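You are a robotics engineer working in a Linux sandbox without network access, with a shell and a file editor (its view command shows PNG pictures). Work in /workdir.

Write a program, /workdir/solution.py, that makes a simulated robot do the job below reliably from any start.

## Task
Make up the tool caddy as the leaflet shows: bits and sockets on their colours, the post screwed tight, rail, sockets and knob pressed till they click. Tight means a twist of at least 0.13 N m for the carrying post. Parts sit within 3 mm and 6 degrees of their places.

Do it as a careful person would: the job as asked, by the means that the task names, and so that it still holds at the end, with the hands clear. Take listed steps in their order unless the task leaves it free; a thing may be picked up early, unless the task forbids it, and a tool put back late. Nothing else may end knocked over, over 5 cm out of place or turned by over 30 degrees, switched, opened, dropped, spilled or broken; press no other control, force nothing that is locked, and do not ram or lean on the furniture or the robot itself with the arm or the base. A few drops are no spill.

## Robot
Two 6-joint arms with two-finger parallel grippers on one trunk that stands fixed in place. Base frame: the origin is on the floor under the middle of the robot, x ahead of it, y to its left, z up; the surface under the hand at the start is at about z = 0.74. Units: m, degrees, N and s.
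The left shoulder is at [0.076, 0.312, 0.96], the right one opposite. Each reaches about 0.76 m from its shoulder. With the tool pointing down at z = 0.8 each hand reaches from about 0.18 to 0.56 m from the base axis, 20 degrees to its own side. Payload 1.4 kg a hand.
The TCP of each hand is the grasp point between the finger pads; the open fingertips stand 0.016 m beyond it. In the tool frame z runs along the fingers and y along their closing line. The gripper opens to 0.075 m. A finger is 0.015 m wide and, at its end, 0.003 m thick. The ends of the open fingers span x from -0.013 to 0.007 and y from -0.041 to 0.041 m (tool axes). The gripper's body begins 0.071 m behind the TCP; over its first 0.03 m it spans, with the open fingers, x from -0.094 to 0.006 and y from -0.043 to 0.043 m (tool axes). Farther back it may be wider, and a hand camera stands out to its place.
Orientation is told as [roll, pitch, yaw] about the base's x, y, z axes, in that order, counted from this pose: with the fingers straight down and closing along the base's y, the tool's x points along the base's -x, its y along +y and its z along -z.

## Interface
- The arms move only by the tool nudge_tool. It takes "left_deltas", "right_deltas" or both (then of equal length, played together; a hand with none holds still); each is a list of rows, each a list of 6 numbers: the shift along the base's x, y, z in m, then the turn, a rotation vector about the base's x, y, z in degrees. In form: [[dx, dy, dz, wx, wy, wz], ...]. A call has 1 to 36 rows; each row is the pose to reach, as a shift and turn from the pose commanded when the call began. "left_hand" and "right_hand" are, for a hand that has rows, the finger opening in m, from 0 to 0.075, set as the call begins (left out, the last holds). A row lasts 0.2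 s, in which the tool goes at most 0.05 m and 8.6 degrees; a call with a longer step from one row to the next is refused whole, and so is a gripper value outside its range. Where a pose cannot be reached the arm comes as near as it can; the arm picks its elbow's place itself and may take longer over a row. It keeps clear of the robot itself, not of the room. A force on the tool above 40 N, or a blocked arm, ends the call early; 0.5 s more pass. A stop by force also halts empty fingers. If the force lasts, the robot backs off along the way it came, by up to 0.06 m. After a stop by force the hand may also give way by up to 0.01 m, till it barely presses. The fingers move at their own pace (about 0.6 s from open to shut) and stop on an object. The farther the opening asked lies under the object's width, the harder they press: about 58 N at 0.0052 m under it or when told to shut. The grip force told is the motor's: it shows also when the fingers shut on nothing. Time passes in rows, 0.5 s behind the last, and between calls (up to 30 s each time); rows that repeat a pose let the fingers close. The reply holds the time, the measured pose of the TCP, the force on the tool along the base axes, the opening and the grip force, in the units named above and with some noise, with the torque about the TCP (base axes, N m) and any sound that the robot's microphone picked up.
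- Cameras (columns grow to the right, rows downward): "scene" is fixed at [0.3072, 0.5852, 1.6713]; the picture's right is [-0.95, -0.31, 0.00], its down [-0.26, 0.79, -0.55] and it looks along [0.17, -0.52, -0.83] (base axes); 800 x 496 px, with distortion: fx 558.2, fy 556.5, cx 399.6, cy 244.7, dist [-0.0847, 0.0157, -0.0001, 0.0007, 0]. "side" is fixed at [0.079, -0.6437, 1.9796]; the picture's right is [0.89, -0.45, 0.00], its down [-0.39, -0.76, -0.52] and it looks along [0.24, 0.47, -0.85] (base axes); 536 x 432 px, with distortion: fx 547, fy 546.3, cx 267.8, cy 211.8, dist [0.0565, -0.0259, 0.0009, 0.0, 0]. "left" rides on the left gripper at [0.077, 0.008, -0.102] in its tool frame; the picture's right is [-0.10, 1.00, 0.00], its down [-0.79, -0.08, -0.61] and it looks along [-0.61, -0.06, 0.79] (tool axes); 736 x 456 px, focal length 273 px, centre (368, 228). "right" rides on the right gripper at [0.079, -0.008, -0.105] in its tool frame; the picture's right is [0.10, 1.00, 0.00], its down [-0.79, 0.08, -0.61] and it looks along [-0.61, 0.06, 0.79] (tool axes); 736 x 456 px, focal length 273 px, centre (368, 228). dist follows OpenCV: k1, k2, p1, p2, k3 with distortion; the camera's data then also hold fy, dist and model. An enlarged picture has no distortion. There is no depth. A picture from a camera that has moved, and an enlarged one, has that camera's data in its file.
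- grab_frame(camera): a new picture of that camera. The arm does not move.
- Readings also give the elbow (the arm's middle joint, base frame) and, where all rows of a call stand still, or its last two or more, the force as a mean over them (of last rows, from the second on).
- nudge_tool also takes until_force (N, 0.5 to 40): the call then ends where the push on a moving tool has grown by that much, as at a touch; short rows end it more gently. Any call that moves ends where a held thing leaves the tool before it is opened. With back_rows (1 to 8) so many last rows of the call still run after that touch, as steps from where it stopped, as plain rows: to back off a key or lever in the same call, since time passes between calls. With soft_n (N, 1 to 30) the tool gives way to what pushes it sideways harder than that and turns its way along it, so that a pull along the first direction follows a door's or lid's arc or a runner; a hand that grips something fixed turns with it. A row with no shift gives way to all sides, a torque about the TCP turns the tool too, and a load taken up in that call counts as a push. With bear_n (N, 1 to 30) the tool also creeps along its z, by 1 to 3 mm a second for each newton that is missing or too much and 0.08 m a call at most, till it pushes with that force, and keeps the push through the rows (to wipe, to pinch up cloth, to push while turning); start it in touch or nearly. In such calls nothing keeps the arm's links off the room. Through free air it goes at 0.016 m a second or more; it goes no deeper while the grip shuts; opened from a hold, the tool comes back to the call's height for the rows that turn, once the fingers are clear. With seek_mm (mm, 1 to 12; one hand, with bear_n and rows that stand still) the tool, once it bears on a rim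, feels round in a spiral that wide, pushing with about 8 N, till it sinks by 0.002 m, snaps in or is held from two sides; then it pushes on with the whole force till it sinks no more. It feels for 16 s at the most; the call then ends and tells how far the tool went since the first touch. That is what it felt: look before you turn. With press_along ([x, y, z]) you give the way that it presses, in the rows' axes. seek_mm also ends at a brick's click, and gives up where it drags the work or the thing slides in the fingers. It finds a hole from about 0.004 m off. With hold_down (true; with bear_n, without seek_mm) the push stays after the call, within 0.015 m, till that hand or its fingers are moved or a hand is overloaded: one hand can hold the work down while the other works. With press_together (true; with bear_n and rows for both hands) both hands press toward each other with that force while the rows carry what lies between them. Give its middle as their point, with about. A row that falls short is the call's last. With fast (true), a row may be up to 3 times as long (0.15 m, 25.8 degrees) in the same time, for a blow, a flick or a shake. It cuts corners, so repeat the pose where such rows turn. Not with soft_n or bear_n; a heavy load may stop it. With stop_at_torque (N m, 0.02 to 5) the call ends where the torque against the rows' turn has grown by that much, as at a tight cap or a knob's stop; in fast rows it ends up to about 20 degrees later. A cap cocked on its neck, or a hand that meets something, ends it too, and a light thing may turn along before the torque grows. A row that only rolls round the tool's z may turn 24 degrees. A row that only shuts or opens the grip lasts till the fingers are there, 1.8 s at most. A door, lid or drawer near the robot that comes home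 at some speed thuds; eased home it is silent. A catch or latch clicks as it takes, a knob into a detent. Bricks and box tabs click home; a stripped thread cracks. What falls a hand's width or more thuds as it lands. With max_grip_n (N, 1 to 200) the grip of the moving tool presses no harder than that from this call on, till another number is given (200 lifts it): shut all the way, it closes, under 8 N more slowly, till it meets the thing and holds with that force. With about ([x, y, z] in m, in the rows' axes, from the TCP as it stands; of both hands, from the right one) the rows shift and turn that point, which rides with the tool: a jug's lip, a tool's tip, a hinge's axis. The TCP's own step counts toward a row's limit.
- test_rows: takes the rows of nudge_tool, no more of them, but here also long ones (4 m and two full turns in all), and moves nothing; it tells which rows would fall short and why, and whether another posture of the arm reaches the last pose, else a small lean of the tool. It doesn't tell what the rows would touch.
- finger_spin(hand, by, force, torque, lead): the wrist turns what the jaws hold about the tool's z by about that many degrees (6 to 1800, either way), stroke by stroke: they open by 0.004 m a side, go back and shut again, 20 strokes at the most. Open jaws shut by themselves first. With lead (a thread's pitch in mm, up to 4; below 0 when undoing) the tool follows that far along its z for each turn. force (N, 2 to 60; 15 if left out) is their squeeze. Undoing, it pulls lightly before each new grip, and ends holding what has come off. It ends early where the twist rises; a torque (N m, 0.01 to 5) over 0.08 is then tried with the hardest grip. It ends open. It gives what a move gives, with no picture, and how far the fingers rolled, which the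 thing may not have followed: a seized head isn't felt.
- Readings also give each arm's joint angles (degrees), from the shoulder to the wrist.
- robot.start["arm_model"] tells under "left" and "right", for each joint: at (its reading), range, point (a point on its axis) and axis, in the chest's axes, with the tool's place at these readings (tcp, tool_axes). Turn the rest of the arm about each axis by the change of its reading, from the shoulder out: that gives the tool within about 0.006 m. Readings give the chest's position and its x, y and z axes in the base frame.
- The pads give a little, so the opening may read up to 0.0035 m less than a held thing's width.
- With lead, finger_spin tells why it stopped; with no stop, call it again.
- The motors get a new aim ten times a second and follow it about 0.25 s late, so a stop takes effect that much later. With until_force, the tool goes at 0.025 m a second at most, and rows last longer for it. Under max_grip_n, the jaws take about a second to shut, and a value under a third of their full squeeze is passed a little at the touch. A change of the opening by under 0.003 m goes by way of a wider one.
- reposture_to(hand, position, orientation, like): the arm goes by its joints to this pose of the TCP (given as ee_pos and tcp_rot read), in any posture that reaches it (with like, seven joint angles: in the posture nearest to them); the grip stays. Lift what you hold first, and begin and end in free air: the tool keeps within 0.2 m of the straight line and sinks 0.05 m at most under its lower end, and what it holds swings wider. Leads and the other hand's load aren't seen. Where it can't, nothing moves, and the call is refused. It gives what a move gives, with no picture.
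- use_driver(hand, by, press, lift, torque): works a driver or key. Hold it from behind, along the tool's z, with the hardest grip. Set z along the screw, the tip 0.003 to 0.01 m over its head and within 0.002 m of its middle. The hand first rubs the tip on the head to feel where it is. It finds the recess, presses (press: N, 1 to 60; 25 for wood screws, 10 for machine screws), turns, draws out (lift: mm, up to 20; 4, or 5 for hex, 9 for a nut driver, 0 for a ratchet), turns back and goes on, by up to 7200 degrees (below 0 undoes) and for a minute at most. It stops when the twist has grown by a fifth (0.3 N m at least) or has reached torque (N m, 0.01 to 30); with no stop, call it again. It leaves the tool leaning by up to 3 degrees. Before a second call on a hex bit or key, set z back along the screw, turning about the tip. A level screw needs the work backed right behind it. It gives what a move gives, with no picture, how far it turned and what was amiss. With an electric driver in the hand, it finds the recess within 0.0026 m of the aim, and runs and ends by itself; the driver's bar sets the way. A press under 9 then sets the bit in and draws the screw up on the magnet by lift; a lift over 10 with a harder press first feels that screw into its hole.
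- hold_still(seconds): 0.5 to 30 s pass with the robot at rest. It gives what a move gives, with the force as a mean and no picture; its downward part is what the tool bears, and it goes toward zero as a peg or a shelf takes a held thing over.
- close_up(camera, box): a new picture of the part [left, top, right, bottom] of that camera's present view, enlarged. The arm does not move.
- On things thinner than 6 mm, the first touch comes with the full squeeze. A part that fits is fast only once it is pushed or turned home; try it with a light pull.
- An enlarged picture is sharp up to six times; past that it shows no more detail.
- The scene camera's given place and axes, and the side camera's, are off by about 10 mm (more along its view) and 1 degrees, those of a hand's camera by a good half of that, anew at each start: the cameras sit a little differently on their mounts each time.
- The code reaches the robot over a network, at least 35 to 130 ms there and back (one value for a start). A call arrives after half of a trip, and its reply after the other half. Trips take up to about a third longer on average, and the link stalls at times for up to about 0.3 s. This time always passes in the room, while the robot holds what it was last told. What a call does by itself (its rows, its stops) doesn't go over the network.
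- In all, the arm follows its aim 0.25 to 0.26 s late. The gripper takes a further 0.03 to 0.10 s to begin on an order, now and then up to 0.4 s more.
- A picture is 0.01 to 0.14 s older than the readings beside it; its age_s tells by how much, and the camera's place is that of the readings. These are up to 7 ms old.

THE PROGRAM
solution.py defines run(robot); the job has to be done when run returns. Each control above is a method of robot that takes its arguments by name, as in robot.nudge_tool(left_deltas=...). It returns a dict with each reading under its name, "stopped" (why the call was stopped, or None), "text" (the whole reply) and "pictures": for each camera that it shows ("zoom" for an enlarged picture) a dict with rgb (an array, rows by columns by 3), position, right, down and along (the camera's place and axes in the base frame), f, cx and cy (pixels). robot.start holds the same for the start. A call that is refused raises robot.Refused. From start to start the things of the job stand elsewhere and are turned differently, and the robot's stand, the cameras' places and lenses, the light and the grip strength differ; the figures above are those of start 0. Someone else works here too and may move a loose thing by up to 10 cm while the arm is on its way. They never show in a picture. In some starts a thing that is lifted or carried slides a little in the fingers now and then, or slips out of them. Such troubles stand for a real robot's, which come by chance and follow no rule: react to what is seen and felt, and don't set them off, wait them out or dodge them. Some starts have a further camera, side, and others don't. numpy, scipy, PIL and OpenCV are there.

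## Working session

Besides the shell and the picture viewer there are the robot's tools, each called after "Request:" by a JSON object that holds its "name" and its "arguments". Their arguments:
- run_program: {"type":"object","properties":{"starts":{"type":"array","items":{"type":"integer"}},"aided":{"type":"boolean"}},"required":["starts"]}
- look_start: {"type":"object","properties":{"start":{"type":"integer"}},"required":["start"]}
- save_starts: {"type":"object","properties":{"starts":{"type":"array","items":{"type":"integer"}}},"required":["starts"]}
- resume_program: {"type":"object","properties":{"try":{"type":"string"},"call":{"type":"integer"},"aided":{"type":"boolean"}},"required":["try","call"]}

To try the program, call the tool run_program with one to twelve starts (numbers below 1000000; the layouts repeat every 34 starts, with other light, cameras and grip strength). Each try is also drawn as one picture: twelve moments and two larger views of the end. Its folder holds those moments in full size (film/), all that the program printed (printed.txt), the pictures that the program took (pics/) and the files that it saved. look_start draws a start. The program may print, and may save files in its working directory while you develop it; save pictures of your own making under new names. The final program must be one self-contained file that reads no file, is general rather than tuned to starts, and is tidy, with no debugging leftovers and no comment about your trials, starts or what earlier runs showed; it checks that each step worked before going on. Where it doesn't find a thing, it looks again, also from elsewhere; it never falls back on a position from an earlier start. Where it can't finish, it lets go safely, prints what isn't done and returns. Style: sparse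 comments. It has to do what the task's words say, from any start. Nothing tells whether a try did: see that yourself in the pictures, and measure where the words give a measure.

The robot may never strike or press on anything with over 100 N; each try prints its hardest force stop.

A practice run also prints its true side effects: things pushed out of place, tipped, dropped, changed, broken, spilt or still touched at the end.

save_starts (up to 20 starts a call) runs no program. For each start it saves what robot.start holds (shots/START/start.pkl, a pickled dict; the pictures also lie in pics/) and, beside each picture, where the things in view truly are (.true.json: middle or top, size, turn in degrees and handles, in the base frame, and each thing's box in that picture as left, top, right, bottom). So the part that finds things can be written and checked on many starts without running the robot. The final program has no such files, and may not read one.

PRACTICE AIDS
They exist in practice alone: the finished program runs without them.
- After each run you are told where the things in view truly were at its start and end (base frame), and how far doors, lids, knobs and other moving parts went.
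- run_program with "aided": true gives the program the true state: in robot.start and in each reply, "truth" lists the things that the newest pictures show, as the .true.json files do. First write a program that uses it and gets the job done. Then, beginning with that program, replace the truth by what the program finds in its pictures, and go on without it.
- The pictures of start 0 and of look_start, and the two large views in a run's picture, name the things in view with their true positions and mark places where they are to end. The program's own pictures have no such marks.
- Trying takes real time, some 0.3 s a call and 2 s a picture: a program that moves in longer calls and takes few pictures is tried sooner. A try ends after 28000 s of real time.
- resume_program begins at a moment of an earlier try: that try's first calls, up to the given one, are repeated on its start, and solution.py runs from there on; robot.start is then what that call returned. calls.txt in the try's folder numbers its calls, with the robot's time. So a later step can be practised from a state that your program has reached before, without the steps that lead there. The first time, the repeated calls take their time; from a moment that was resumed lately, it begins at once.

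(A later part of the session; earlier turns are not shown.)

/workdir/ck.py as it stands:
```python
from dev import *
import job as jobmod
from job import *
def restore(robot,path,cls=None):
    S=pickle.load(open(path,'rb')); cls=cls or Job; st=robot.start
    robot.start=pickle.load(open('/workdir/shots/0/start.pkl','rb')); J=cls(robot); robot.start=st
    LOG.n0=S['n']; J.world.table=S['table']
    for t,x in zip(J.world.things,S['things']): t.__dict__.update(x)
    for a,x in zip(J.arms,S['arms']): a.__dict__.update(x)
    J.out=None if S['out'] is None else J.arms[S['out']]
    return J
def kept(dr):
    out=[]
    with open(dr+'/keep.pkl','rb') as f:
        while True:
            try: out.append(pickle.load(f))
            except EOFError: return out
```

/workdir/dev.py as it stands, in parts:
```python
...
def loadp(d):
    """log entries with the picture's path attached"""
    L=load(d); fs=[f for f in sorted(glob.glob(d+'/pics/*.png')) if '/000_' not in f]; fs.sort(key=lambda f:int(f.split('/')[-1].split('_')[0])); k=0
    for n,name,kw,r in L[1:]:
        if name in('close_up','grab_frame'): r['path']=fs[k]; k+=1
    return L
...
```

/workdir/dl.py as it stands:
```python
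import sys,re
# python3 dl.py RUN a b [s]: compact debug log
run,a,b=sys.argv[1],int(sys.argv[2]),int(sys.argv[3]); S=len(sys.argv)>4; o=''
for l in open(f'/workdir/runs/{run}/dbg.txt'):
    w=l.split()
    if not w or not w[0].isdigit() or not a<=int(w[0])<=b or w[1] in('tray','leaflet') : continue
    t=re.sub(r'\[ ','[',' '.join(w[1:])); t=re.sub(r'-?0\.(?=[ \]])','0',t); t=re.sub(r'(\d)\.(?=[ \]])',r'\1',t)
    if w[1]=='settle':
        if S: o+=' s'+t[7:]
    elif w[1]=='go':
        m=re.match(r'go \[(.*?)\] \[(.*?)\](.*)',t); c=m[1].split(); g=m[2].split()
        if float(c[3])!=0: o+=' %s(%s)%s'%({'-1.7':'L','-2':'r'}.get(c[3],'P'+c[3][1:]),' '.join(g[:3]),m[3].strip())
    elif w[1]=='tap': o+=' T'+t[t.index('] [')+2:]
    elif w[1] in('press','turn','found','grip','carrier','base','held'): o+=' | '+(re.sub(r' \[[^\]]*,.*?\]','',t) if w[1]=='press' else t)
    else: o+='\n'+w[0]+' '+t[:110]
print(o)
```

View /workdir/runs/026_start1/film.png

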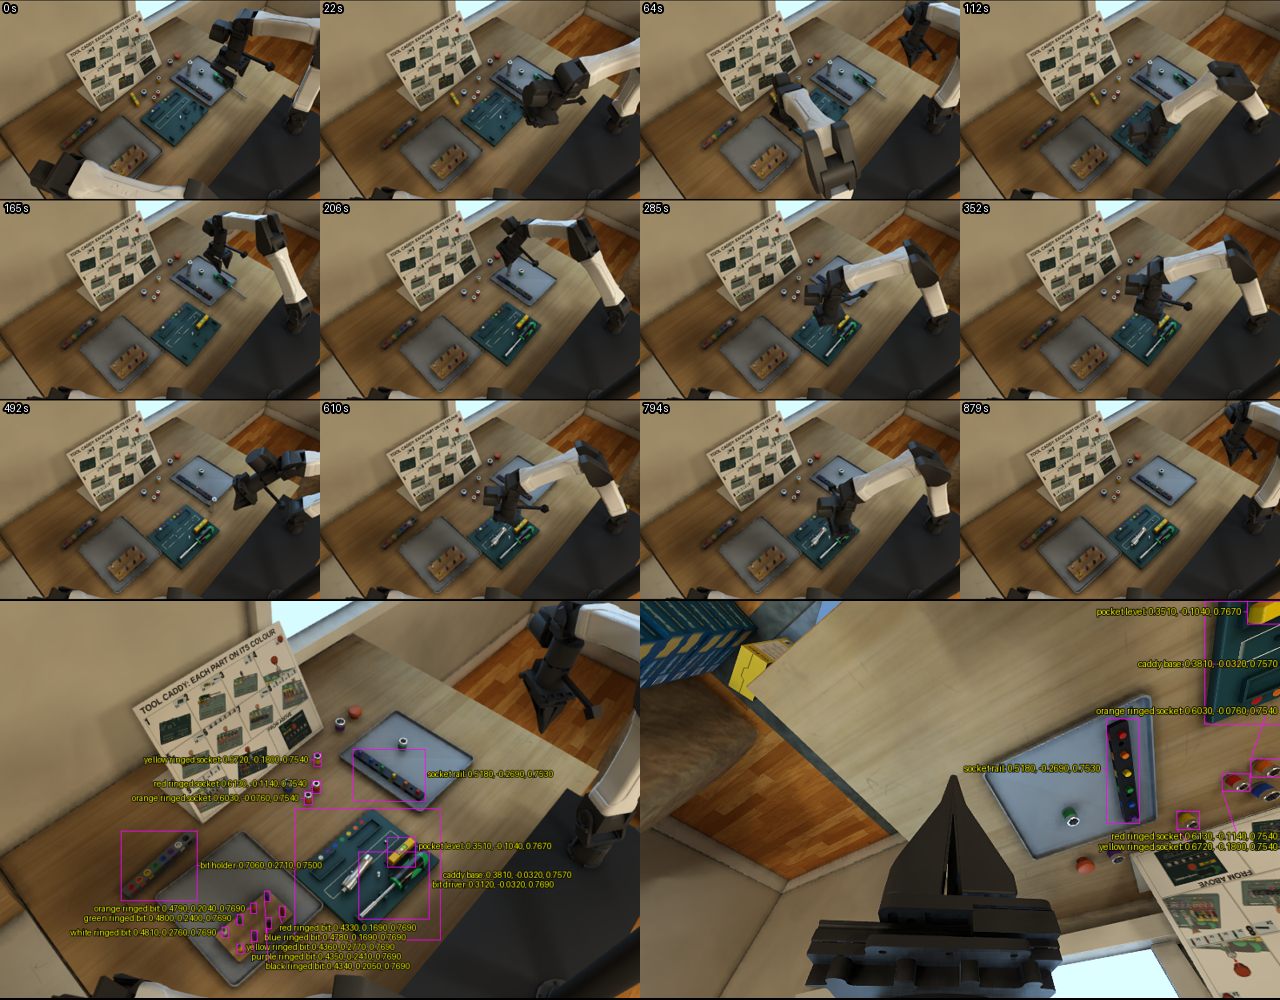

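```bash
cd /workdir && cat dev.py | head -60; cat ov.py; cat o1.py
```

```text
import sys, pickle, time, numpy as np, cv2
sys.path.insert(0,'/workdir/src')
from kin import *
np.set_printoptions(precision=4,suppress=True,linewidth=170)
class Rec:
    """wraps the robot; logs every call to log.pkl"""
    def __init__(s,robot):
        s._r=robot; s.start=robot.start; s.Refused=robot.Refused; s.n=0; s._f=open('log.pkl','wb'); s._put('start',{},robot.start)
    def _put(s,name,kw,r):
        d={k:v for k,v in r.items() if k!='pictures'}
        d['pictures']={c:{k:v for k,v in p.items() if k!='rgb'} for c,p in r.get('pictures',{}).items()}
        pickle.dump((s.n,name,kw,d),s._f); s._f.flush()
    def __getattr__(s,name):
        def call(**kw):
            r=getattr(s._r,name)(**kw); s.n+=1; s._put(name,kw,r); return r
        return call
def load(d):
    out=[]
    with open(d+'/log.pkl','rb') as f:
        while True:
            try: out.append(pickle.load(f))
            except EOFError: return out
def cam(p): return frame(np.array([p['right'],p['down'],p['along']]).T,p['position'])
def last(k=1):
    import glob; return sorted(glob.glob('/workdir/runs/*'))[-k]
import json, glob
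def pic(path):
    p=json.load(open(path[:-4]+'.json')); p['rgb']=cv2.imread(path)[:,:,::-1].copy(); return p
def proj(p,C,P):
    Q=put(inv(C),P); return Q[...,:2]/Q[...,2:]*p['f']+[p['cx'],p['cy']]
def ortho(p,C,T,x0,x1,y0,y1,res,z=0,grid=None):
    xs=np.arange(x0,x1,res); ys=np.arange(y1,y0,-res); X,Y=np.meshgrid(xs,ys)
    uv=proj(p,C,put(T,np.stack([X,Y,X*0+z],-1))).astype(np.float32)
    im=cv2.remap(p['rgb'],uv[...,0]-.5,uv[...,1]-.5,cv2.INTER_CUBIC)[:,:,::-1].copy()
    if grid: im=gridded(im,x0,x1,y0,y1,res,grid)
    return im
def gridded(im,x0,x1,y0,y1,res,grid):
    o=im.copy()
    for x in np.arange(np.ceil(x0/grid)*grid,x1,grid):
        c=int(round((x-x0)/res)); cv2.line(o,(c,0),(c,im.shape[0]),(255,255,255),1); cv2.putText(im,'%d'%round(x*1000),(c+2,12),0,0.4,(0,255,255),1)
    for y in np.arange(np.ceil(y0/grid)*grid,y1,grid):
        c=int(round((y1-y)/res)); cv2.line(o,(0,c),(im.shape[1],c),(255,255,255),1); cv2.putText(im,'%d'%round(y*1000),(2,c-2),0,0.4,(0,255,255),1)
    return cv2.addWeighted(im,0.82,o,0.18,0)

def loadp(d):
    """log entries with the picture's path attached"""
    L=load(d); fs=[f for f in sorted(glob.glob(d+'/pics/*.png')) if '/000_' not in f]; fs.sort(key=lambda f:int(f.split('/')[-1].split('_')[0])); k=0
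    for n,name,kw,r in L[1:]:
        if name in('close_up','grab_frame'): r['path']=fs[k]; k+=1
    return L
def plane_view(p,O,ex,ey,x0,x1,y0,y1,res,grid=0.01):
    ex=np.array(ex,float);ey=np.array(ey,float)
    return ortho(p,p['C'],frame(np.array([ex,ey,np.cross(ex,ey)]).T,O),x0,x1,y0,y1,res,0,grid)
def side_view(p,O,x0,x1,y0,y1,res,grid=0.01):
    d=p['C'][:3,3]-O; ex=np.array([-d[1],d[0],0])/np.hypot(d[0],d[1]); return plane_view(p,O,ex,[0,0,1],x0,x1,y0,y1,res,grid)
def tri(obs):
    A=0;b=0
    for p,u,v in obs:
        d=p['C'][:3,:3]@[(u-p['cx'])/p['f'],(v-p['cy'])/p['f'],1]; d/=np.linalg.norm(d); M=np.eye(3)-np.outer(d,d); A=A+M; b=b+M@p['C'][:3,3]
    X=np.linalg.solve(A,b); return X,[ (proj(p,p['C'],X)-[u,v]).round(1) for p,u,v in obs]
from off import *
from ck import *
def offjob(ckp):
    r=Fake(); r.start=None; return restore(r,ckp)
def getview(J,L,n):
    for m,name,kw,rep in L[1:]:
        if m==n: break
        if 'left_opening' in rep:
            for a in J.arms: a.note(rep)
    a=J.arms[kw['camera']=='right']; p=pic(rep['path']); p.update(list(rep['pictures'].values())[0]); v=View(p,a); v.rgb=p['rgb']; return v
def draw(v,items,box=None,k=3):
    im=cv2.resize(v.rgb[:,:,::-1],None,fx=k,fy=k,interpolation=cv2.INTER_CUBIC)
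    for i,(s,p) in enumerate(items):
        for u,w in outline(v,s,p,items[:i]+items[i+1:],300)[1]: cv2.circle(im,(int((u*k-.5)*8),int((w*k-.5)*8)),8,[(0,255,0),(0,255,255),(255,255,255),(255,0,255)][i%4],-1,cv2.LINE_AA,3)
    return im if box is None else im[box[1]*k:box[3]*k,box[0]*k:box[2]*k]
def wire(v,im,shape,pose,k,col=(0,255,255),pick=None):
    front=shape.planes[:,:3]@put(inv(pose),v.eye)+shape.planes[:,3]>0
    for e,f,o,s in zip(shape.ends,shape.faces,shape.owner,shape.sharp):
        a,b=front[f]
        if (pick is None or pick(o)) and (a!=b or (a and b and s)):
            P=put(pose,e)
            if put(inv(v.pose),P)[:,2].min()<.02: continue
            uv=((v.project(P)*k-.5)*8).astype(int); cv2.line(im,tuple(uv[0].tolist()),tuple(uv[1].tolist()),col,1,cv2.LINE_AA,3)
    return im
def bright(v,k,g=1.0): return np.clip(cv2.resize(v.rgb[:,:,::-1],None,fx=k,fy=k,interpolation=cv2.INTER_CUBIC)*g,0,255).astype(np.uint8)
from ov import *
dr='runs/'+sys.argv[1]; n=int(sys.argv[2]); L=loadp(dr); K=kept(dr)
ck=max([f for f in glob.glob(dr+'/ck_*.pkl') if int(f.split('_')[-1][:-4])<=n],key=lambda f:int(f.split('_')[-1][:-4])); J=offjob(ck)
g=[k for k in K if k[1]=='goal' and k[0]>=n][0]; h=[k for k in K if k[1]=='held' and k[0]==g[0]][0]; n=g[0]; g=g[2]; h=h[2]
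v=getview(J,L,n); part=[p for p in J.world.parts if p.name==g['name']][0]
for p in J.world.things: 
    if p.name=='base': p.pose=g['base']
im=draw(v,[(J.world.base.shape,g['base']),(part.shape,v.tool@inv(h['hold']))],k=2)
print(n,g['name'],im.shape); cv2.imwrite('o.png',im); cv2.imwrite('o2.png',cv2.resize(v.rgb[:,:,::-1],None,fx=2,fy=2,interpolation=cv2.INTER_CUBIC))
B=J.world.base.shape; im=bright(v,6,3.0); im2=wire(v,im.copy(),B,g['base'],6,pick=lambda o:B.trust[o]==0)
x0,y0,x1,y1=[int(a) for a in sys.argv[3:7]]
cv2.imwrite('o.png',np.hstack([im[y0*6:y1*6,x0*6:x1*6],im2[y0*6:y1*6,x0*6:x1*6]]))
```

```bash
cd /workdir && cat > pv.py <<'EOF'
# python3 pv.py RUN cols scale n1 n2 ... : the pictures taken at (or first after) these calls
from dev import *
dr='runs/'+sys.argv[1]; L=loadp(dr); cols=int(sys.argv[2]); k=float(sys.argv[3]); ims=[]
for n in map(int,sys.argv[4:]):
    m,name,kw,r=[e for e in L[1:] if e[0]>=n and 'path' in e[3]][0]
    im=cv2.imread(r['path']); im=cv2.resize(im,(int(736*k),int(456*k)),interpolation=cv2.INTER_AREA)
    im=np.clip(im*min(3,110/im.mean()),0,255).astype(np.uint8); cv2.putText(im,str(m),(4,16),0,0.55,(0,255,255),2); ims.append(im)
while len(ims)%cols: ims.append(ims[0]*0)
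cv2.imwrite('o.png',np.vstack([np.hstack(ims[i:i+cols]) for i in range(0,len(ims),cols)]))
EOF
python3 pv.py 026_start1 2 0.9 133 156 183 265 381 300; grep -n "held\|base" runs/026_start1/dbg.txt | sed -n 9,30p | cut -c1-90
```

```text
52: 114    base 0.96 308 [ 3.6 -1.9  0.3  0.3 -0.2  0.4]
57: 124    base 0.93 344 [-0.4 -0.   0.3  0.3 -0.  -0.1]
66: 143    held 0.86 171 [ 0.9  0.8  1.  -0.   0.1  0. ]
75: 163    held first 0.64
76: 163    held 0.64 130 [ 4.8  0.   0.7  0.  -1.3  0. ]
77: 163    base 0.90 278 [-0.7  0.6  1.   0.1 -0.  -0.1]
97: 186    held first 0.46
98: 186    held 0.46 132 [ 0.8 -0.   0.3  0.   0.2 -0. ]
99: 186    base 0.94 269 [-0.9  3.4  0.7  0.1 -0.1  0.2]
123: 213    held first 0.53
124: 213    held 0.53 134 [-1.2  0.1  0.2  0.2  0.9 -0. ]
125: 213    base 0.89 257 [-0.8 -1.1  0.8  0.1 -0.1 -0.2]
149: 240    held first 0.53
150: 240    held 0.53 138 [-5.9  1.1 -1.3  0.3  1.9 -0. ]
151: 240    base 0.95 269 [ 0.1  0.1  1.4  0.  -0.1  0.1]
175: 267    held first 0.38
176: 267    held 0.38 134 [ 2.4  0.7  0.5  0.1 -0.7 -0. ]
181: 297 find base 0.79 [-0.7 -0.7 -0.4 -0.   0.  -4.3]
196: 301    held first 0.32
197: 301    held 0.32 134 [ 2.   0.7  1.   0.1 -0.   0. ]
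204: 373 find base 0.77 [ 0.2 -0.6 -0.5  0.   0.   0.2]
226: 386    held 0.86 133 [-0.5  0.8  0.6  0.1  0.5  0. ]
```

View /workdir/o.png

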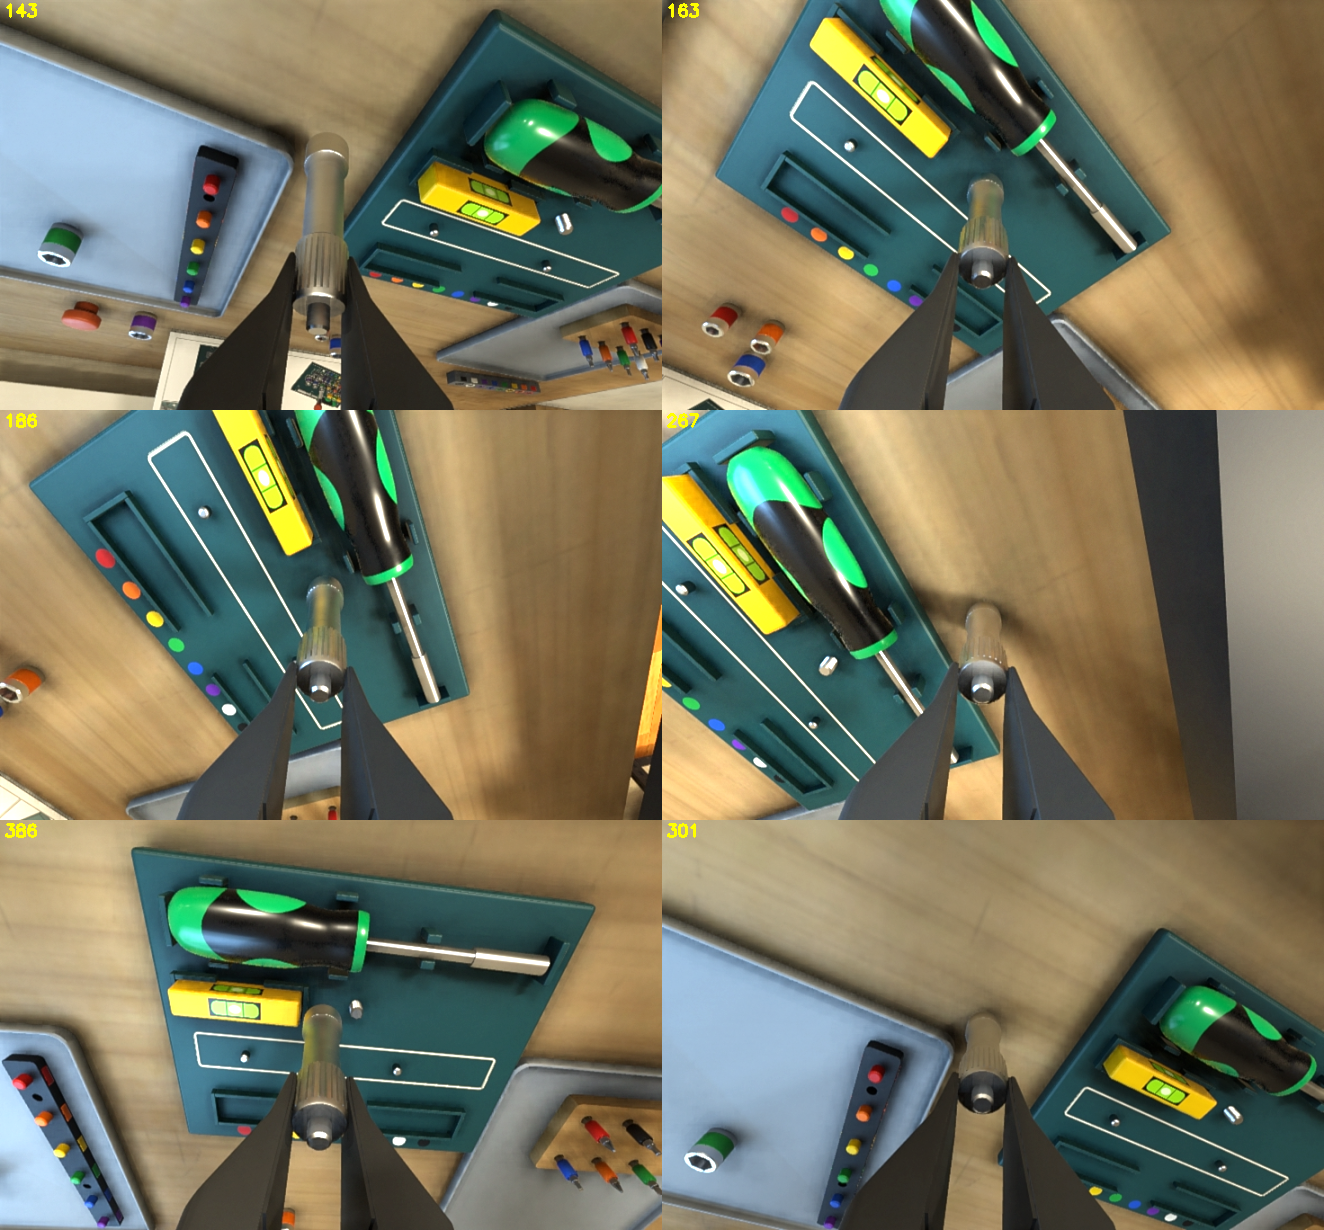

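```bash
cd /workdir && cat src/vision.py src/calib.py
```

```text
import cv2
import numpy as np
from kin import *
from shapes import *
from parts import *
from arm import *


def shade(rgb):
    """Colour as two chroma axes and a weakly weighted brightness."""
    rgb = np.asarray(rgb, np.float32) + 6
    total = np.linalg.norm(rgb, axis=-1)
    r, g, b = np.moveaxis(rgb, -1, 0) / total
    return np.stack([(2 * r - g - b) * 0.41, (g - b) * 0.71, 0.22 * np.log(total)], -1)


SHADES = shade([paint[0] for paint in PAINT.values()])
RANGES = np.array([paint[1] for paint in PAINT.values()], np.float32)
FINGERS, PALM = [Shape(finger_solids(side)) for side in (1, -1)], Shape(palm_solids())


def likeness(rgb, colour):
    """How well each pixel of an array of rows passes for a paint, from 0 to 1."""
    h, s, v = np.moveaxis(cv2.cvtColor(rgb.astype(np.float32), cv2.COLOR_RGB2HSV), -1, 0)
    h0, h1, s0, s1, v0, v1 = RANGES[colour].T
    off_hue = abs((h - (h0 + h1) / 2 + 180) % 360 - 180) - (h1 - h0) / 2
    miss = (off_hue / (1.5 + 0.1 * (h1 - h0)), np.maximum(s0 - s, s - s1) / 0.05, np.maximum(v0 - v, v - v1) / 12)
    return np.exp(-0.5 * sum(np.maximum(m, 0) ** 2 for m in miss))


def hand_bodies(tool, opening):
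    return [(finger, tool @ frame(None, (0, side * opening / 2, 0))) for finger, side in zip(FINGERS, (1, -1))] + [(PALM, tool)]


class View:
    """A hand camera's picture with the posture it was taken in."""

    def __init__(self, picture, arm):
        self.image = cv2.GaussianBlur(np.asarray(picture['rgb'], np.uint8), (0, 0), 0.7)
        self.f, self.centre = picture['f'], np.array([picture['cx'], picture['cy']])
        self.size = np.array(self.image.shape[1::-1])
        self.arm, self.opening = arm, arm.opening
        self.q = solve(arm.hand, camera_pose(picture) @ inv(arm.mount))[0]
        self.place()
        self.clear = np.ones(self.image.shape[:2], np.uint8)
        for shape, pose in self.own:
            for points in shape.solids:
                points = put(inv(self.pose) @ pose, points)
                if points[:, 2].min() > 0.005:
                    cv2.fillConvexPoly(self.clear, cv2.convexHull(self.project(put(self.pose, points)).astype(np.int32)), 0)
        self.clear = cv2.erode(self.clear, np.ones((9, 9), np.uint8))
        self.blobs = {}

    def place(self):
        self.pose, self.tool = self.arm.camera(self.q), self.arm.true(self.q)
        self.own = hand_bodies(self.tool, self.opening)

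    @property
    def eye(self):
        return self.pose[:3, 3]

    def project(self, points):
        p = put(inv(self.pose), points)
        return p[..., :2] / np.maximum(p[..., 2:], 1e-3) * self.f + self.centre

    def rays(self, uv):
        d = np.concatenate([(uv - self.centre) / self.f, np.ones(uv.shape[:-1] + (1,))], -1)
        return d / np.linalg.norm(d, axis=-1, keepdims=True) @ self.pose[:3, :3].T

    def ground(self, uv, z):
        d = self.rays(np.asarray(uv, float))
        return self.eye + d * ((z - self.eye[2]) / np.minimum(d[..., 2], -1e-3))[..., None]

    def shows(self, uv, margin=3):
        return ((uv > margin) & (uv < self.size - margin)).all(-1)

    def sample(self, uv, image=None):
        grid = np.clip(uv - 0.5, -9, 2000).astype(np.float32)
        parts = [cv2.remap(self.image if image is None else image, part[..., 0], part[..., 1], cv2.INTER_LINEAR,
                           borderMode=cv2.BORDER_REPLICATE) for part in np.array_split(grid, len(grid) // 30000 + 1)]
        return np.concatenate(parts).astype(np.float32)

    def sees(self, uv):
        return self.shows(uv) & (self.sample(uv, self.clear) > 0)

    def spots(self, colour):
        """The middles of the patches of one paint."""
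        if colour not in self.blobs:
            mask = (likeness(self.image[::2, ::2], colour) > 0.6) & (self.clear[::2, ::2] > 0)
            _, _, stats, middles = cv2.connectedComponentsWithStats(mask.astype(np.uint8))
            order = 1 + np.argsort(-stats[1:, 4])[:12]
            self.blobs[colour] = 2 * middles[order[stats[order, 4] >= 4]] + 0.5
        return self.blobs[colour]

    def cast(self, bodies, rays):
        depth, colour = np.full(len(rays), np.inf), np.full(len(rays), -1)
        for shape, pose in bodies:
            d, c = shape.cast(put(inv(pose), self.eye), rays @ pose[:3, :3])
            colour = np.where(d < depth, c, colour)
            depth = np.minimum(d, depth)
        return depth, colour


def outline(view, shape, pose, others, count):
    """Points on the edges of a body that the view should show, with the colours on their two sides."""
    front = shape.planes[:, :3] @ put(inv(pose), view.eye) + shape.planes[:, 3] > 0
    a, b = front[shape.faces[:, 0]], front[shape.faces[:, 1]]
    edges = np.flatnonzero(((a != b) | (a & b & shape.sharp)) & (shape.trust[shape.owner] > 0))
    ends = shape.ends[edges]
    length = np.cumsum(np.linalg.norm(ends[:, 1] - ends[:, 0], axis=1))
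    at = (np.arange(6 * count) + 0.5) / (6 * count) * length[-1]
    k = np.searchsorted(length, at)
    way = ends[k, 1] - ends[k, 0]
    way /= np.linalg.norm(way, axis=1)[:, None]
    local = ends[k, 1] - way * (length[k] - at)[:, None]
    points = put(pose, local)
    uv = view.project(points)
    tangent = view.project(put(pose, local + 1e-4 * way)) - uv
    reach = np.linalg.norm(points - view.eye, axis=1)
    scale = view.f / np.maximum(put(inv(view.pose), points)[:, 2], 0.02)
    stretch = np.linalg.norm(tangent, axis=1) + 1e-9
    keep = np.flatnonzero(view.shows(uv, 4) & (stretch > 0.3e-4 * scale))
    keep = keep[np.linspace(0, len(keep) - 1, min(len(keep), 2 * count)).astype(int)]
    normal = (tangent[:, ::-1] * [1, -1] / stretch[:, None])[keep]
    local, uv, reach, scale, edge = local[keep], uv[keep], reach[keep], scale[keep], edges[k[keep]]
    step = normal * (0.45 * MM * scale)[:, None]
    rays = view.rays(np.concatenate([uv, uv - step, uv + step]))
    depth, colour = (v.reshape(3, -1) for v in view.cast([(shape, pose)], rays))
    hidden = view.cast(list(others) + view.own, rays)[0].reshape(3, -1)
    crease = (a & b)[edge] & (colour[1] == STEEL)
    border = (colour[1] != colour[2]) & ((colour[1:] != MIXED).all(0) | (colour[1:] < 0).any(0))
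    seen = (depth[0] > reach - 2.5 * MM) & (hidden.min(0) > reach - 1.5 * MM) & (border | crease)
    trust = shape.trust[shape.owner[edge]] * np.where(colour[1] == colour[2], 0.5, 1)
    return local[seen], uv[seen], normal[seen], scale[seen], colour[1:, seen].T, trust[seen]


def edge_peaks(view, uv, normal, reach, sides):
    """The five likeliest edges across each outline point: offsets in pixels and merits."""
    n = int(np.clip(reach.max(), 4, 60))
    step = np.maximum(reach / n, 0.7)[:, None]
    s = np.arange(-n - 3, n + 4) * step
    line = uv[:, None] + s[..., None] * normal[:, None]
    side = normal[:, None, ::-1] * [1.5, -1.5]
    rgb = (view.sample(line) + view.sample(line + side) + view.sample(line - side)) / 3
    change = rgb[:, 2:] - rgb[:, :-2]
    chroma = change - change.mean(-1, keepdims=True)
    slope = np.sqrt((change ** 2).mean(-1) + 3 * (chroma ** 2).mean(-1))
    before, here, after = slope[:, 1:-3], slope[:, 2:-2], slope[:, 3:-1]
    tone = shade(rgb)
    agree = np.zeros(here.shape)
    for k, sign in ((0, 1), (1, -1)):
        known = (sides[:, k] >= 0) & (sides[:, k] < STEEL)
        miss = np.linalg.norm(tone - SHADES[sides[:, k]][:, None], axis=-1)
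        agree += known[:, None] * sign * (miss[:, 6:] - miss[:, :-6])
    contrast = here / (rgb[:, 3:-3].mean(-1) + 40)
    merit = (here >= before) & (here > after) & (abs(s[:, 3:-3]) <= np.maximum(reach, 3)[:, None])
    merit = merit * contrast ** 2 / (contrast ** 2 + 0.07 ** 2) * (0.6 + 0.4 * np.tanh(agree / 0.1) - 0.15 * (agree < -0.03))
    offset = s[:, 3:-3] + step * 0.5 * (before - after) / np.minimum(before - 2 * here + after, -1e-6)
    best = np.argsort(-merit, axis=1)[:, :5]
    return np.take_along_axis(offset, best, 1), np.take_along_axis(merit, best, 1)


def measure(views, shape, pose, pivot, spread, others, count):
    """Edge evidence from all views, linear in a shift and turn of the body about its pivot."""
    found = []
    for view in views:
        local, uv, normal, scale, sides, trust = outline(view, shape, pose, others, count)
        if len(uv) < 4:
            continue
        moved = put(pose @ pivot @ NUDGES @ inv(pivot), local)
        J = ((view.project(moved) - uv) * normal).sum(-1).T / 1e-5
        slop = (0.22 if len(views) == 1 else 0.6) * MM * scale
        reach = 2.5 * np.linalg.norm(J * spread, axis=1) + 2 * slop + 1
        offset, merit = edge_peaks(view, uv, normal, reach, sides)
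        found.append((J, offset, merit, trust, np.hypot(slop, 0.5 if len(views) == 1 else 0.9)))
    return [np.concatenate(part) for part in zip(*found)]


NUDGES = np.array([twist(v) for v in np.eye(6) * 1e-5])
DRAWS = np.random.default_rng(0).normal(size=(24, 6))
DRAWS[0] = 0


def settle_pose(evidence, spread, drift, starts, doubt, share):
    """From several starts, the shift that puts most outline points on edges; also its weight and support."""
    J, offset, merit, trust, noise = evidence
    steps, swing = DRAWS[:starts] * doubt, np.linalg.norm(J * doubt, axis=1)
    products = (J[:, :, None] * J[:, None]).reshape(len(J), 36)
    for heat in (0.7, 0.5, 0.35, 0.25, 0.16, 0.1, 0.05, 0, 0):
        width = np.hypot(noise, heat * swing)
        miss = offset.T[:, None] - steps @ J.T
        appeal = merit.T[:, None] / (1 + (miss / width) ** 2) ** 2
        total = appeal.sum(0)
        w = total / (total + 0.3) * trust / width ** 2 * share
        weight = (w @ products).reshape(-1, 6, 6)
        pull = (w * (appeal * miss).sum(0) / (total + 1e-9)) @ J - (drift + steps) / spread ** 2
        steps = steps + np.linalg.solve(weight + np.diag(spread ** -2.0), pull[..., None])[..., 0]
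    near = np.minimum(merit.T[:, None] / 0.4, 1) / (1 + ((offset.T[:, None] - steps @ J.T) / (1.8 * noise)) ** 4)
    support = near.max(0) @ trust / trust.sum()
    best = (support - 0.004 * (((drift + steps) / spread) ** 2).sum(1)).argmax()
    return steps[best], weight[best], support[best]


class Fit:
    def __init__(self, pose, support=0.0, count=0, weight=np.zeros((6, 6))):
        self.pose, self.support, self.count, self.weight = pose, support, count, weight


def fit(views, shape, pose, spread, others=(), pivot=None, count=140):
    """Fit a body's pose to the edges in the views; spread is the doubt in mm and degrees along its own axes."""
    spread = np.maximum(spread, 0.01) * np.array([MM] * 3 + [np.pi / 180] * 3)
    pivot = frame(None, shape.middle if pivot is None else pivot)
    drift = np.zeros(6)
    for part, starts, points in ((1.0, 24, count * 2 // 3), (0.4, 12, count * 2 // 3), (0.08, 1, count)):
        evidence = measure(views, shape, pose, pivot, spread * part, others, points)
        if not evidence or len(evidence[0]) < 12:
            return Fit(pose)
        share = min(1.0, 80 * len(views) / len(evidence[0]))
        step, weight, support = settle_pose(evidence, spread, drift, starts, spread * part, share)
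        drift += step
        pose = pose @ pivot @ twist(step) @ inv(pivot)
    return Fit(pose, support, len(evidence[0]), weight)


def colour_score(views, shape, poses):
    """For each pose, how well the body's paints agree with the views."""
    points, normals, colours = shape.patches()
    world, facing = put(poses, points), normals @ np.swapaxes(poses[:, :3, :3], 1, 2)
    hits, seen = np.zeros((2,) + world.shape[:2], np.float32)
    for view in views:
        k = np.flatnonzero(view.shows(view.project(put(poses, shape.middle[None])[:, 0]), -300 * shape.radius / 0.1))
        if len(k):
            uv, to_eye = view.project(world[k]), view.eye - world[k]
            slant = (facing[k] * to_eye).sum(-1) / np.linalg.norm(to_eye, axis=-1)
            weight = view.sees(uv) * np.clip(2.5 * slant - 0.4, 0, 1)
            hits[k] += weight * likeness(view.sample(uv), colours)
            seen[k] += weight
    groups = (colours[:, None] == np.unique(colours)).astype(np.float32)
    hits, seen = hits @ groups, seen @ groups
    return np.exp(np.log((hits + 0.3) / (seen + 1) + 0.05).mean(1)) - 0.05


def edge_score(views, profile, poses):
    """For each pose of a turned body, how well its flanks lie on edges."""
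    heights, radii = np.array(profile).T * MM
    hits, seen = np.zeros((2, len(poses)), np.float32)
    for view in views:
        k = np.flatnonzero(view.shows(view.project(poses[:, :3, 3] + poses[:, :3, 2] * heights.mean()), -10))
        if not len(k):
            continue
        tone = np.log(view.image.astype(np.float32) + 25)
        gx, gy = (cv2.Sobel(tone, cv2.CV_32F, *d) / 8 for d in ((1, 0), (0, 1)))
        field = np.dstack([(gx * gx - gy * gy).sum(-1), 2 * (gx * gy).sum(-1)])
        field = cv2.GaussianBlur(field / (np.linalg.norm(field, axis=-1, keepdims=True) + 6e-4), (0, 0), view.f / 220)
        axis, foot = poses[k, :3, 2], poses[k, :3, 3]
        across = np.cross(axis, view.eye - foot)
        slant = np.linalg.norm(across, axis=1)
        across /= slant[:, None]
        worth = np.clip(4 * slant / np.linalg.norm(view.eye - foot, axis=1) - 1, 0, 1)[:, None]
        flanks = []
        for side in (1, -1):
            uv = view.project(foot[:, None] + axis[:, None] * heights[:, None] + side * across[:, None] * radii[:, None])
            angle = 2 * np.arctan2(*(uv[:, -1] - uv[:, 0]).T[::-1])[:, None]
            f, weight = view.sample(uv, field), view.sees(uv) * worth
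            flanks.append((weight * np.clip(-f[..., 0] * np.cos(angle) - f[..., 1] * np.sin(angle), 0, 0.5)).sum(1))
            seen[k] += weight.sum(1)
        hits[k] += 4 * np.sqrt(flanks[0] * flanks[1])
    return hits / (seen + 1.5 * len(heights))
import numpy as np
from kin import *
from vision import *

DOUBT = np.r_[np.radians([1, 1, 1, 2.5, 2.5, 2.5]), 0.005, 0.005, 0.012, np.radians([0.5, 0.5, 0.5]),
              np.radians([0.01, 0.03, 0.03, 0.3, 0.6, 0.01]), 0.002, 0.002, 0.003, np.radians([0.2, 0.2, 0.2])]
DOTS = np.array([0, -0.087, DECK * MM])


def calibrate(arms, sightings, base):
    """Fit the arms' errors and the base's place to (view, fit of the base) pairs; gives the base's pose."""
    arms, pivot = list(arms), frame(None, DOTS)
    doubt, mean = np.r_[np.tile(DOUBT, len(arms)), 0.1, 0.1, 1], np.r_[np.tile(SAG, len(arms)), 0, 0, 0]
    x = np.r_[np.concatenate([arm.errors for arm in arms]), 0, 0, 0]
    for _ in range(8):
        weight, pull = np.diag(doubt ** -2.0), (mean - x) / doubt ** 2
        for i, arm in enumerate(arms):
            own = [(view, seen) for view, seen in sightings if view.arm is arm]
            if not own:
                continue
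            q, seen_at = np.array([view.q for view, _ in own]), np.array([seen.pose for _, seen in own]) @ pivot

            def miss(y):
                return small(inv(seen_at) @ inv(arm.camera(q, y[:24])) @ base @ flat(y[24], y[25], 0, y[26]) @ pivot)

            index = np.r_[24 * i + np.arange(24), len(x) - 3 + np.arange(3)]
            r = miss(x[index])
            J = np.stack([miss(x[index] + step) - r for step in np.eye(27) * 1e-6], -1) / 1e-6
            scatter = np.linalg.inv(np.array([seen.weight for _, seen in own]) / 6 + np.eye(6))
            trust = np.linalg.inv(scatter + J[..., :6] @ np.swapaxes(J[..., :6], 1, 2) * np.radians(0.06) ** 2)
            surprise = np.einsum('ni,nij,nj->n', r, trust, r)
            trust /= 1 + surprise[:, None, None] / max(12, np.median(surprise))
            weight[np.ix_(index, index)] += np.einsum('nia,nij,njb->ab', J, trust, J)
            pull[index] -= np.einsum('nia,nij,nj->a', J, trust, r)
        x += np.linalg.solve(weight, pull)
    for i, arm in enumerate(arms):
        arm.errors = x[24 * i:24 * i + 24]
    return base @ flat(x[-3], x[-2], 0, x[-1])


def guess_base(view, base):
    """The base's pose as this one view has it, and how well its colours agree."""
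    turns = rot(2, np.radians(np.arange(0, 360, 3)))
    poses = [frame(turns, view.ground(uv, TABLE + DOTS[2] + dz)) @ frame(None, -DOTS - (BIT_X[NAMES[key]] * MM, 0, 0))
             for key in base.keys for uv in view.spots(key)[:4] for dz in (-0.02, -0.007, 0.007, 0.02)]
    if not poses:
        return 0, None
    poses = np.concatenate(poses)
    merit = colour_score([view], base.shape, poses)
    return merit.max(), poses[merit.argmax()]


def sight_base(view, base, pose, spread):
    found = fit([view], base.shape, pose, spread, pivot=DOTS)
    found.pose = inv(view.pose) @ found.pose
    return [(view, found)] if found.support > 0.7 and found.count > 120 else []


def postures_showing(arm, points):
    """Postures high over the table from which the hand's camera shows the points well."""
    rng, n = np.random.default_rng(0), 30000
    poses = frame(aim(rng.uniform(-3.1, 3.1, n), rng.uniform(-0.4, 0.7, n), rng.uniform(-0.4, 0.4, n)),
                  np.c_[points.mean(0)[:2] + rng.uniform(-0.25, 0.25, (n, 2)), rng.uniform(0.91, 0.96, n)])
    q, room = solve(arm.hand, poses)
    x, inward = poses[:, 0, 3], -poses[:, 1, 3] * np.sign(ARM_Y[arm.hand])
    q = q[(room > 0.12) & (x > 0.22) & (x < 0.6) & (inward < 0.15)]
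    cameras = arm.camera(q)
    marks = put(inv(cameras), points)
    u, v = np.moveaxis(marks[..., :2] / marks[..., 2:], -1, 0)
    reach = np.linalg.norm(marks, axis=2).mean(1)
    shown = ((marks[..., 2] > 0.05) & (v > -0.72) & (v < 0.3 * abs(u) - 0.2) & (abs(u) < 1.1)).all(1)
    return q[shown & (reach < 0.38) & (cameras[:, 2, 3] - TABLE > np.maximum(0.66 * reach, 0.21))][:300]


def varied_postures(arm, points, count):
    """Postures that show the points from near by and from different sides."""
    q = postures_showing(arm, points)
    sight = arm.camera(q)[:, :3, 3] - points.mean(0)
    reach, novelty, chosen = np.linalg.norm(sight, axis=1), np.full(len(q), 0.2), []
    for _ in range(min(count, len(q))):
        chosen.append((novelty / reach ** 2).argmax())
        novelty = np.minimum(novelty, np.linalg.norm(sight - sight[chosen[-1]], axis=1))
    return sorted(q[chosen], key=lambda q: q[5] - q[0])


def telling_postures(arm, base, count):
    """Postures that show the base well and together tell most about the arm's errors."""
    q = postures_showing(arm, put(base, np.array([(-80, -87, DECK), (80, -87, DECK), (-106, 0, DECK), (106, 0, DECK)]) * MM))
    if not len(q):
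        return []
    cameras, unit = arm.camera(q), np.repeat([0.0007, 0.002], 3)
    changes = [arm.camera(q, arm.errors + step) for step in np.diag(DOUBT) * 1e-3]
    changes += [twist(step) @ cameras for step in np.eye(6)[[0, 1, 5]] * 1e-3]
    J = np.stack([small(inv(cameras) @ moved) / unit * 1e3 for moved in changes], -1)
    gain, known, chosen = np.swapaxes(J, 1, 2) @ J, np.eye(27), []
    for _ in range(min(count, len(q))):
        chosen.append(np.linalg.slogdet(known + gain)[1].argmax())
        known = known + gain[chosen[-1]]
    return sorted(q[chosen], key=lambda q: q[5] - q[0])
```

```bash
cd /workdir && sed -n 1,131p src/shapes.py
```

```text
import numpy as np
from scipy.spatial import ConvexHull
from kin import *

MM = 0.001
TABLE = 0.74
# Each paint: a typical colour, then its range of hue, saturation and value.
PAINT = {
    'red': ((175, 35, 35), (-7, 5, 0.6, 1, 30, 255)),
    'orange': ((205, 100, 30), (18, 27, 0.7, 1, 50, 255)),
    'yellow': ((200, 175, 30), (45, 56, 0.66, 1, 50, 255)),
    'green': ((40, 140, 60), (112, 146, 0.52, 1, 25, 255)),
    'blue': ((35, 75, 190), (217, 238, 0.48, 1, 30, 255)),
    'purple': ((100, 50, 160), (255, 304, 0.4, 1, 25, 255)),
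    'white': ((205, 208, 205), (-180, 360, 0, 0.24, 115, 255)),
    'black': ((30, 32, 35), (-180, 360, 0, 0.45, 0, 52)),
    'teal': ((42, 82, 90), (165, 203, 0.3, 0.7, 15, 150)),
    'grey': ((85, 90, 98), (-180, 360, 0, 0.24, 28, 125)),
    'amber': ((190, 140, 20), (37.5, 47, 0.8, 1, 50, 255)),
    'lime': ((130, 175, 35), (62, 95, 0.4, 1, 50, 255)),
    'brick': ((175, 75, 45), (8, 17, 0.55, 0.88, 50, 255)),
    'mint': ((25, 170, 95), (128, 156, 0.55, 1, 35, 255)),
    'wood': ((160, 120, 70), (26, 52, 0.3, 0.74, 25, 230)),
    'tray': ((120, 135, 150), (-180, 360, 0, 0.27, 45, 230)),
    'dark': ((45, 45, 42), (-180, 360, 0, 0.5, 0, 70)),
    'steel': ((140, 145, 148), (-180, 360, 0, 0.42, 30, 255)),
    'mixed': ((0, 0, 0), (-180, 360, 0, 1, 0, 255)),
}
NAMES = list(PAINT)
COLOURS = NAMES[:8]
STEEL, MIXED = NAMES.index('steel'), NAMES.index('mixed')


class Shape:
    """A body made of convex solids, each given as (points in mm, colour, trust in its edges)."""

    def __init__(self, solids):
        planes, edges, starts, balls = [], [], [], []
        for i, (points, _, _) in enumerate(solids):
            points = np.asarray(points, float) * MM
            hull = ConvexHull(points)
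            _, first, face = np.unique(hull.equations.round(4) + 0.0, axis=0, return_index=True, return_inverse=True)
            face = face.ravel() + len(planes)
            starts.append(len(planes))
            planes += list(hull.equations[first])
            for a, neighbours in enumerate(hull.neighbors):
                for k, b in enumerate(neighbours):
                    if face[a] < face[b]:
                        edges.append([*points[np.delete(hull.simplices[a], k)].ravel(), face[a], face[b], i])
            middle = (points.min(0) + points.max(0)) / 2
            balls.append([*middle, np.linalg.norm(points - middle, axis=1).max()])
        edges = np.array(edges)
        self.planes, self.starts, self.balls = np.array(planes), np.array(starts + [len(planes)]), np.array(balls)
        self.ends, self.faces, self.owner = edges[:, :6].reshape(-1, 2, 3), edges[:, 6:8].astype(int), edges[:, 8].astype(int)
        self.sharp = (self.planes[self.faces[:, 0], :3] * self.planes[self.faces[:, 1], :3]).sum(1) < 0.85
        self.colour = np.array([NAMES.index(s[1]) for s in solids])
        self.trust = np.array([s[2] for s in solids], float)
        self.lo, self.hi = self.ends.min((0, 1)), self.ends.max((0, 1))
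        self.middle, self.radius = (self.lo + self.hi) / 2, np.linalg.norm(self.hi - self.lo) / 2
        self.solids = [np.asarray(s[0], float) * MM for s in solids]
        self.skin = None

    def patches(self, most=14):
        """Points on the surface with their normals and colours, a few of each colour."""
        if self.skin is None:
            rng, found = np.random.default_rng(0), []
            for i, points in enumerate(self.solids):
                hull = ConvexHull(points)
                corners = points[hull.simplices]
                area = np.linalg.norm(np.cross(corners[:, 1] - corners[:, 0], corners[:, 2] - corners[:, 0]), axis=1)
                k = rng.choice(len(area), int(np.clip(area.sum() * 1e5, 12, 400)), p=area / area.sum())
                spots, normals = (rng.dirichlet((1, 1, 1), len(k))[:, :, None] * corners[k]).sum(1), hull.equations[k, :3]
                bare = self.distance(spots + 0.05 * MM * normals) > 0
                bare &= np.ptp(points, axis=0).min() > MM or normals[:, 2] > 0.9
                bare &= np.sort(np.ptp(points, axis=0))[1] > 3 * MM and self.colour[i] != MIXED
                found.append(np.c_[spots, normals, np.full(len(k), self.colour[i])][bare])
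            found = rng.permutation(np.concatenate(found))
            tones = np.unique(found[:, 6])
            found = np.concatenate([found[found[:, 6] == c][:max(most, 80 // len(tones))] for c in tones])
            self.skin = found[:, :3], found[:, 3:6], found[:, 6].astype(int)
        return self.skin

    def corners(self):
        return np.array([[x, y, z] for x in (self.lo[0], self.hi[0]) for y in (self.lo[1], self.hi[1])
                         for z in (self.lo[2], self.hi[2])])

    def cast(self, eye, rays):
        """Distance to the first hit along each unit ray, and the colour there."""
        depth, colour = np.full(len(rays), np.inf), np.full(len(rays), -1)
        offset = self.balls[:, :3] - eye
        passing = (offset ** 2).sum(1) - (rays @ offset.T) ** 2 < self.balls[:, 3] ** 2
        for i in np.flatnonzero(passing.any(0)):
            k = np.flatnonzero(passing[:, i])
            planes = self.planes[self.starts[i]:self.starts[i + 1]]
            slope = rays[k] @ planes[:, :3].T + 1e-12
            t = -(planes[:, :3] @ eye + planes[:, 3]) / slope
            near, far = np.where(slope < 0, t, -np.inf).max(1), np.where(slope > 0, t, np.inf).min(1)
            hit = (near < far) & (near > 0) & (near < depth[k])
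            depth[k[hit]], colour[k[hit]] = near[hit], self.colour[i]
        return depth, colour

    def distance(self, points, limit=0.02):
        """A lower bound of each point's distance from the body, negative inside."""
        out = np.full(len(points), limit)
        close = np.flatnonzero(((points > self.lo - limit) & (points < self.hi + limit)).all(1))
        if len(close):
            d = points[close] @ self.planes[:, :3].T + self.planes[:, 3]
            out[close] = np.minimum(np.maximum.reduceat(d, self.starts[:-1], axis=1).min(1), limit)
        return out


def box(x0, x1, y0, y1, z0, z1, colour, trust=1.0, bevel=0.0):
    points = [(x + sx * bevel * a, y + sy * bevel * b, z + sz * bevel * c)
              for x, sx in ((x0, 1), (x1, -1)) for y, sy in ((y0, 1), (y1, -1)) for z, sz in ((z0, 1), (z1, -1))
              for a, b, c in ((0, 1, 1), (1, 0, 1), (1, 1, 0))]
    return points, colour, trust


def lathe(profile, colour, x=0.0, y=0.0, trust=1.0, sides=24):
    a = np.arange(sides) * 2 * np.pi / sides
    grow = 2 / (1 + np.cos(np.pi / sides))
    return [(x + r * grow * c, y + r * grow * s, z) for z, r in profile for c, s in zip(np.cos(a), np.sin(a))], colour, trust


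def disc(x, y, z, r, colour, trust=1.0):
    return lathe([(z - 0.1, r), (z, r)], colour, x, y, trust)


def lying(profile, colour, height, squash=1.0, trust=1.0):
    points = lathe(profile, colour, sides=20)[0]
    return [(z, x, height + y * squash) for x, y, z in points], colour, trust
```

```bash
cd /workdir && python3 dl.py 026_start4 60 2000 | grep -v '^[0-9]* bits' | sed 's/| found [^|]*//g' | cut -c1-330 | head -30
```

```text
79 find base 0.77 [0.1 -0.8 0.2 0 0 -0.1]
79 block 0.56
79 drag [-0.14 0.08] ['level', 'orange socket', 'green socket']
79 take level left -4.4 staging tilt 23 [0.575 0.054 0.738]
83 sight 0.51 [-3.1 -0.9 -1 0.2 0 0.4] | grip 14.9 of 16.0 [0.1 0 0.7 -0.1 0.2 0 ] | held 0.89 92 [1.6 -1 -2.5 0.1 -0.6 0.5] P1(-0.9 0.4 -3.9)
99 drag [-0.14 0.08] ['orange socket', 'green socket']
99 take orange socket right -2.8 staging tilt 0 [0.39 -0.005 0.741]
102 sight 0.79 [0.9 -0.2 0 0 0 0 ] | grip 16.8 of 18.0 [0.2 -0.5 2.5 -0.1 0 0.1] | held 0.86 165 [0 -0.4 -0.4 0.1 0.1 0 ] P1(0.3 0.5 1.8)
119 drag [-0.14 0.08] ['green socket']
119 take green socket right -2.8 staging tilt 0 [0.339 -0.056 0.739]
121 sight 0.67 [1.2 -3.1 0.5 0 0 0 ] | grip 20.8 of 21.8 [-0.3 0.1 0.6 0 -0.1 0 ] | held 0.88 176 [-0.3 -0.3 1.3 0.1 -0.7 0 ] P1(2 -0.2 -1.2)
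137 drag [-0.14 0.08] []
137 take base right -0.5 staging tilt 8 [0.556 -0.09 0.74 ] | base 0.99 345 [-0.4 1.9 0.4 0.1 0.1 0.2] | grip 3.9 of 3.0 [0.8 0.6 -0.3 0.1 0.1 0.2] | base 0.98 247 [0.7 -1.5 1.4 0.2 0.1 0.2]
155 == base t=228 cpu=66
155 take level left -0.8 final tilt 8 [0.359 0.141 0.74 ]
158 sight 0.69 [-2 -0.3 -4.4 0 0.4 -0.6] | grip 15.2 of 16.0 [0.1 1.3 -0.5 -0.3 0.1 0 ] | held 0.93 96 [-0.2 -1.2 -0.4 -0.2 -0.7 0.2] | base 0.81 231 [-3.3 -2.1 -0.9 0.2 -0.1 -0.3] L(4 -3.7 6.8) P4(0.3 0.9 -2.6) | base 0.82 224 [0.3 0.3 0 0.1 -0.2 0 ]
174 seated level 0.67 [0.3 -0.6 -1.4 -0.7 0.8 0.3]
174 == level t=258 cpu=67
174 take driver right -1.3 final tilt 8 [0.532 -0.415 0.742]
178 sight 0.58 [-0.1 0.7 0.4 0 -0.2 -0.1] | grip 34.2 of 35.0 [0.1 -0.4 0 0 0 0 ] | held 0.83 167 [-1.5 -0.4 1 0 0.5 0 ] | base 0.89 268 [3 1.1 1.5 0.1 0 0.2] L(0.1 -2.8 6.9) P3(1.2 -2.5 1.1) | base 0.88 295 [0.2 0 1.4 0.1 0.1 0 ]
196 seated driver 0.61 [0.8 -1.5 3.2 -0.2 0.3 0.1]
202 find base 0.96 [2 0.2 0.3 0 0 0.1]
202 seated driver 0.70 [1.2 -1.6 0.8 0.3 0.6 0.3]
202 == driver t=292 cpu=69
202 take post right -5.6 staging tilt 30 [0.609 -0.309 0.741]
205 sight 0.68 [-2 0.8 0.7 0.1 0 0 ] | grip 20.8 of 22.6 [0.7 -0.3 1.3 0 -0.2 0.2] | held first 0.69 | held 0.69 181 [-1.9 0.1 1 0.3 0.8 0 ] P1(-0.8 -0.5 2.2)
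218 take post left -1.5 final tilt 0 [0.36 0.139 0.74 ]
223 sight 0.22 [-2.8 3.6 0.3 -0.1 0 0 ]
223 TROUBLE post it is not where it was
```

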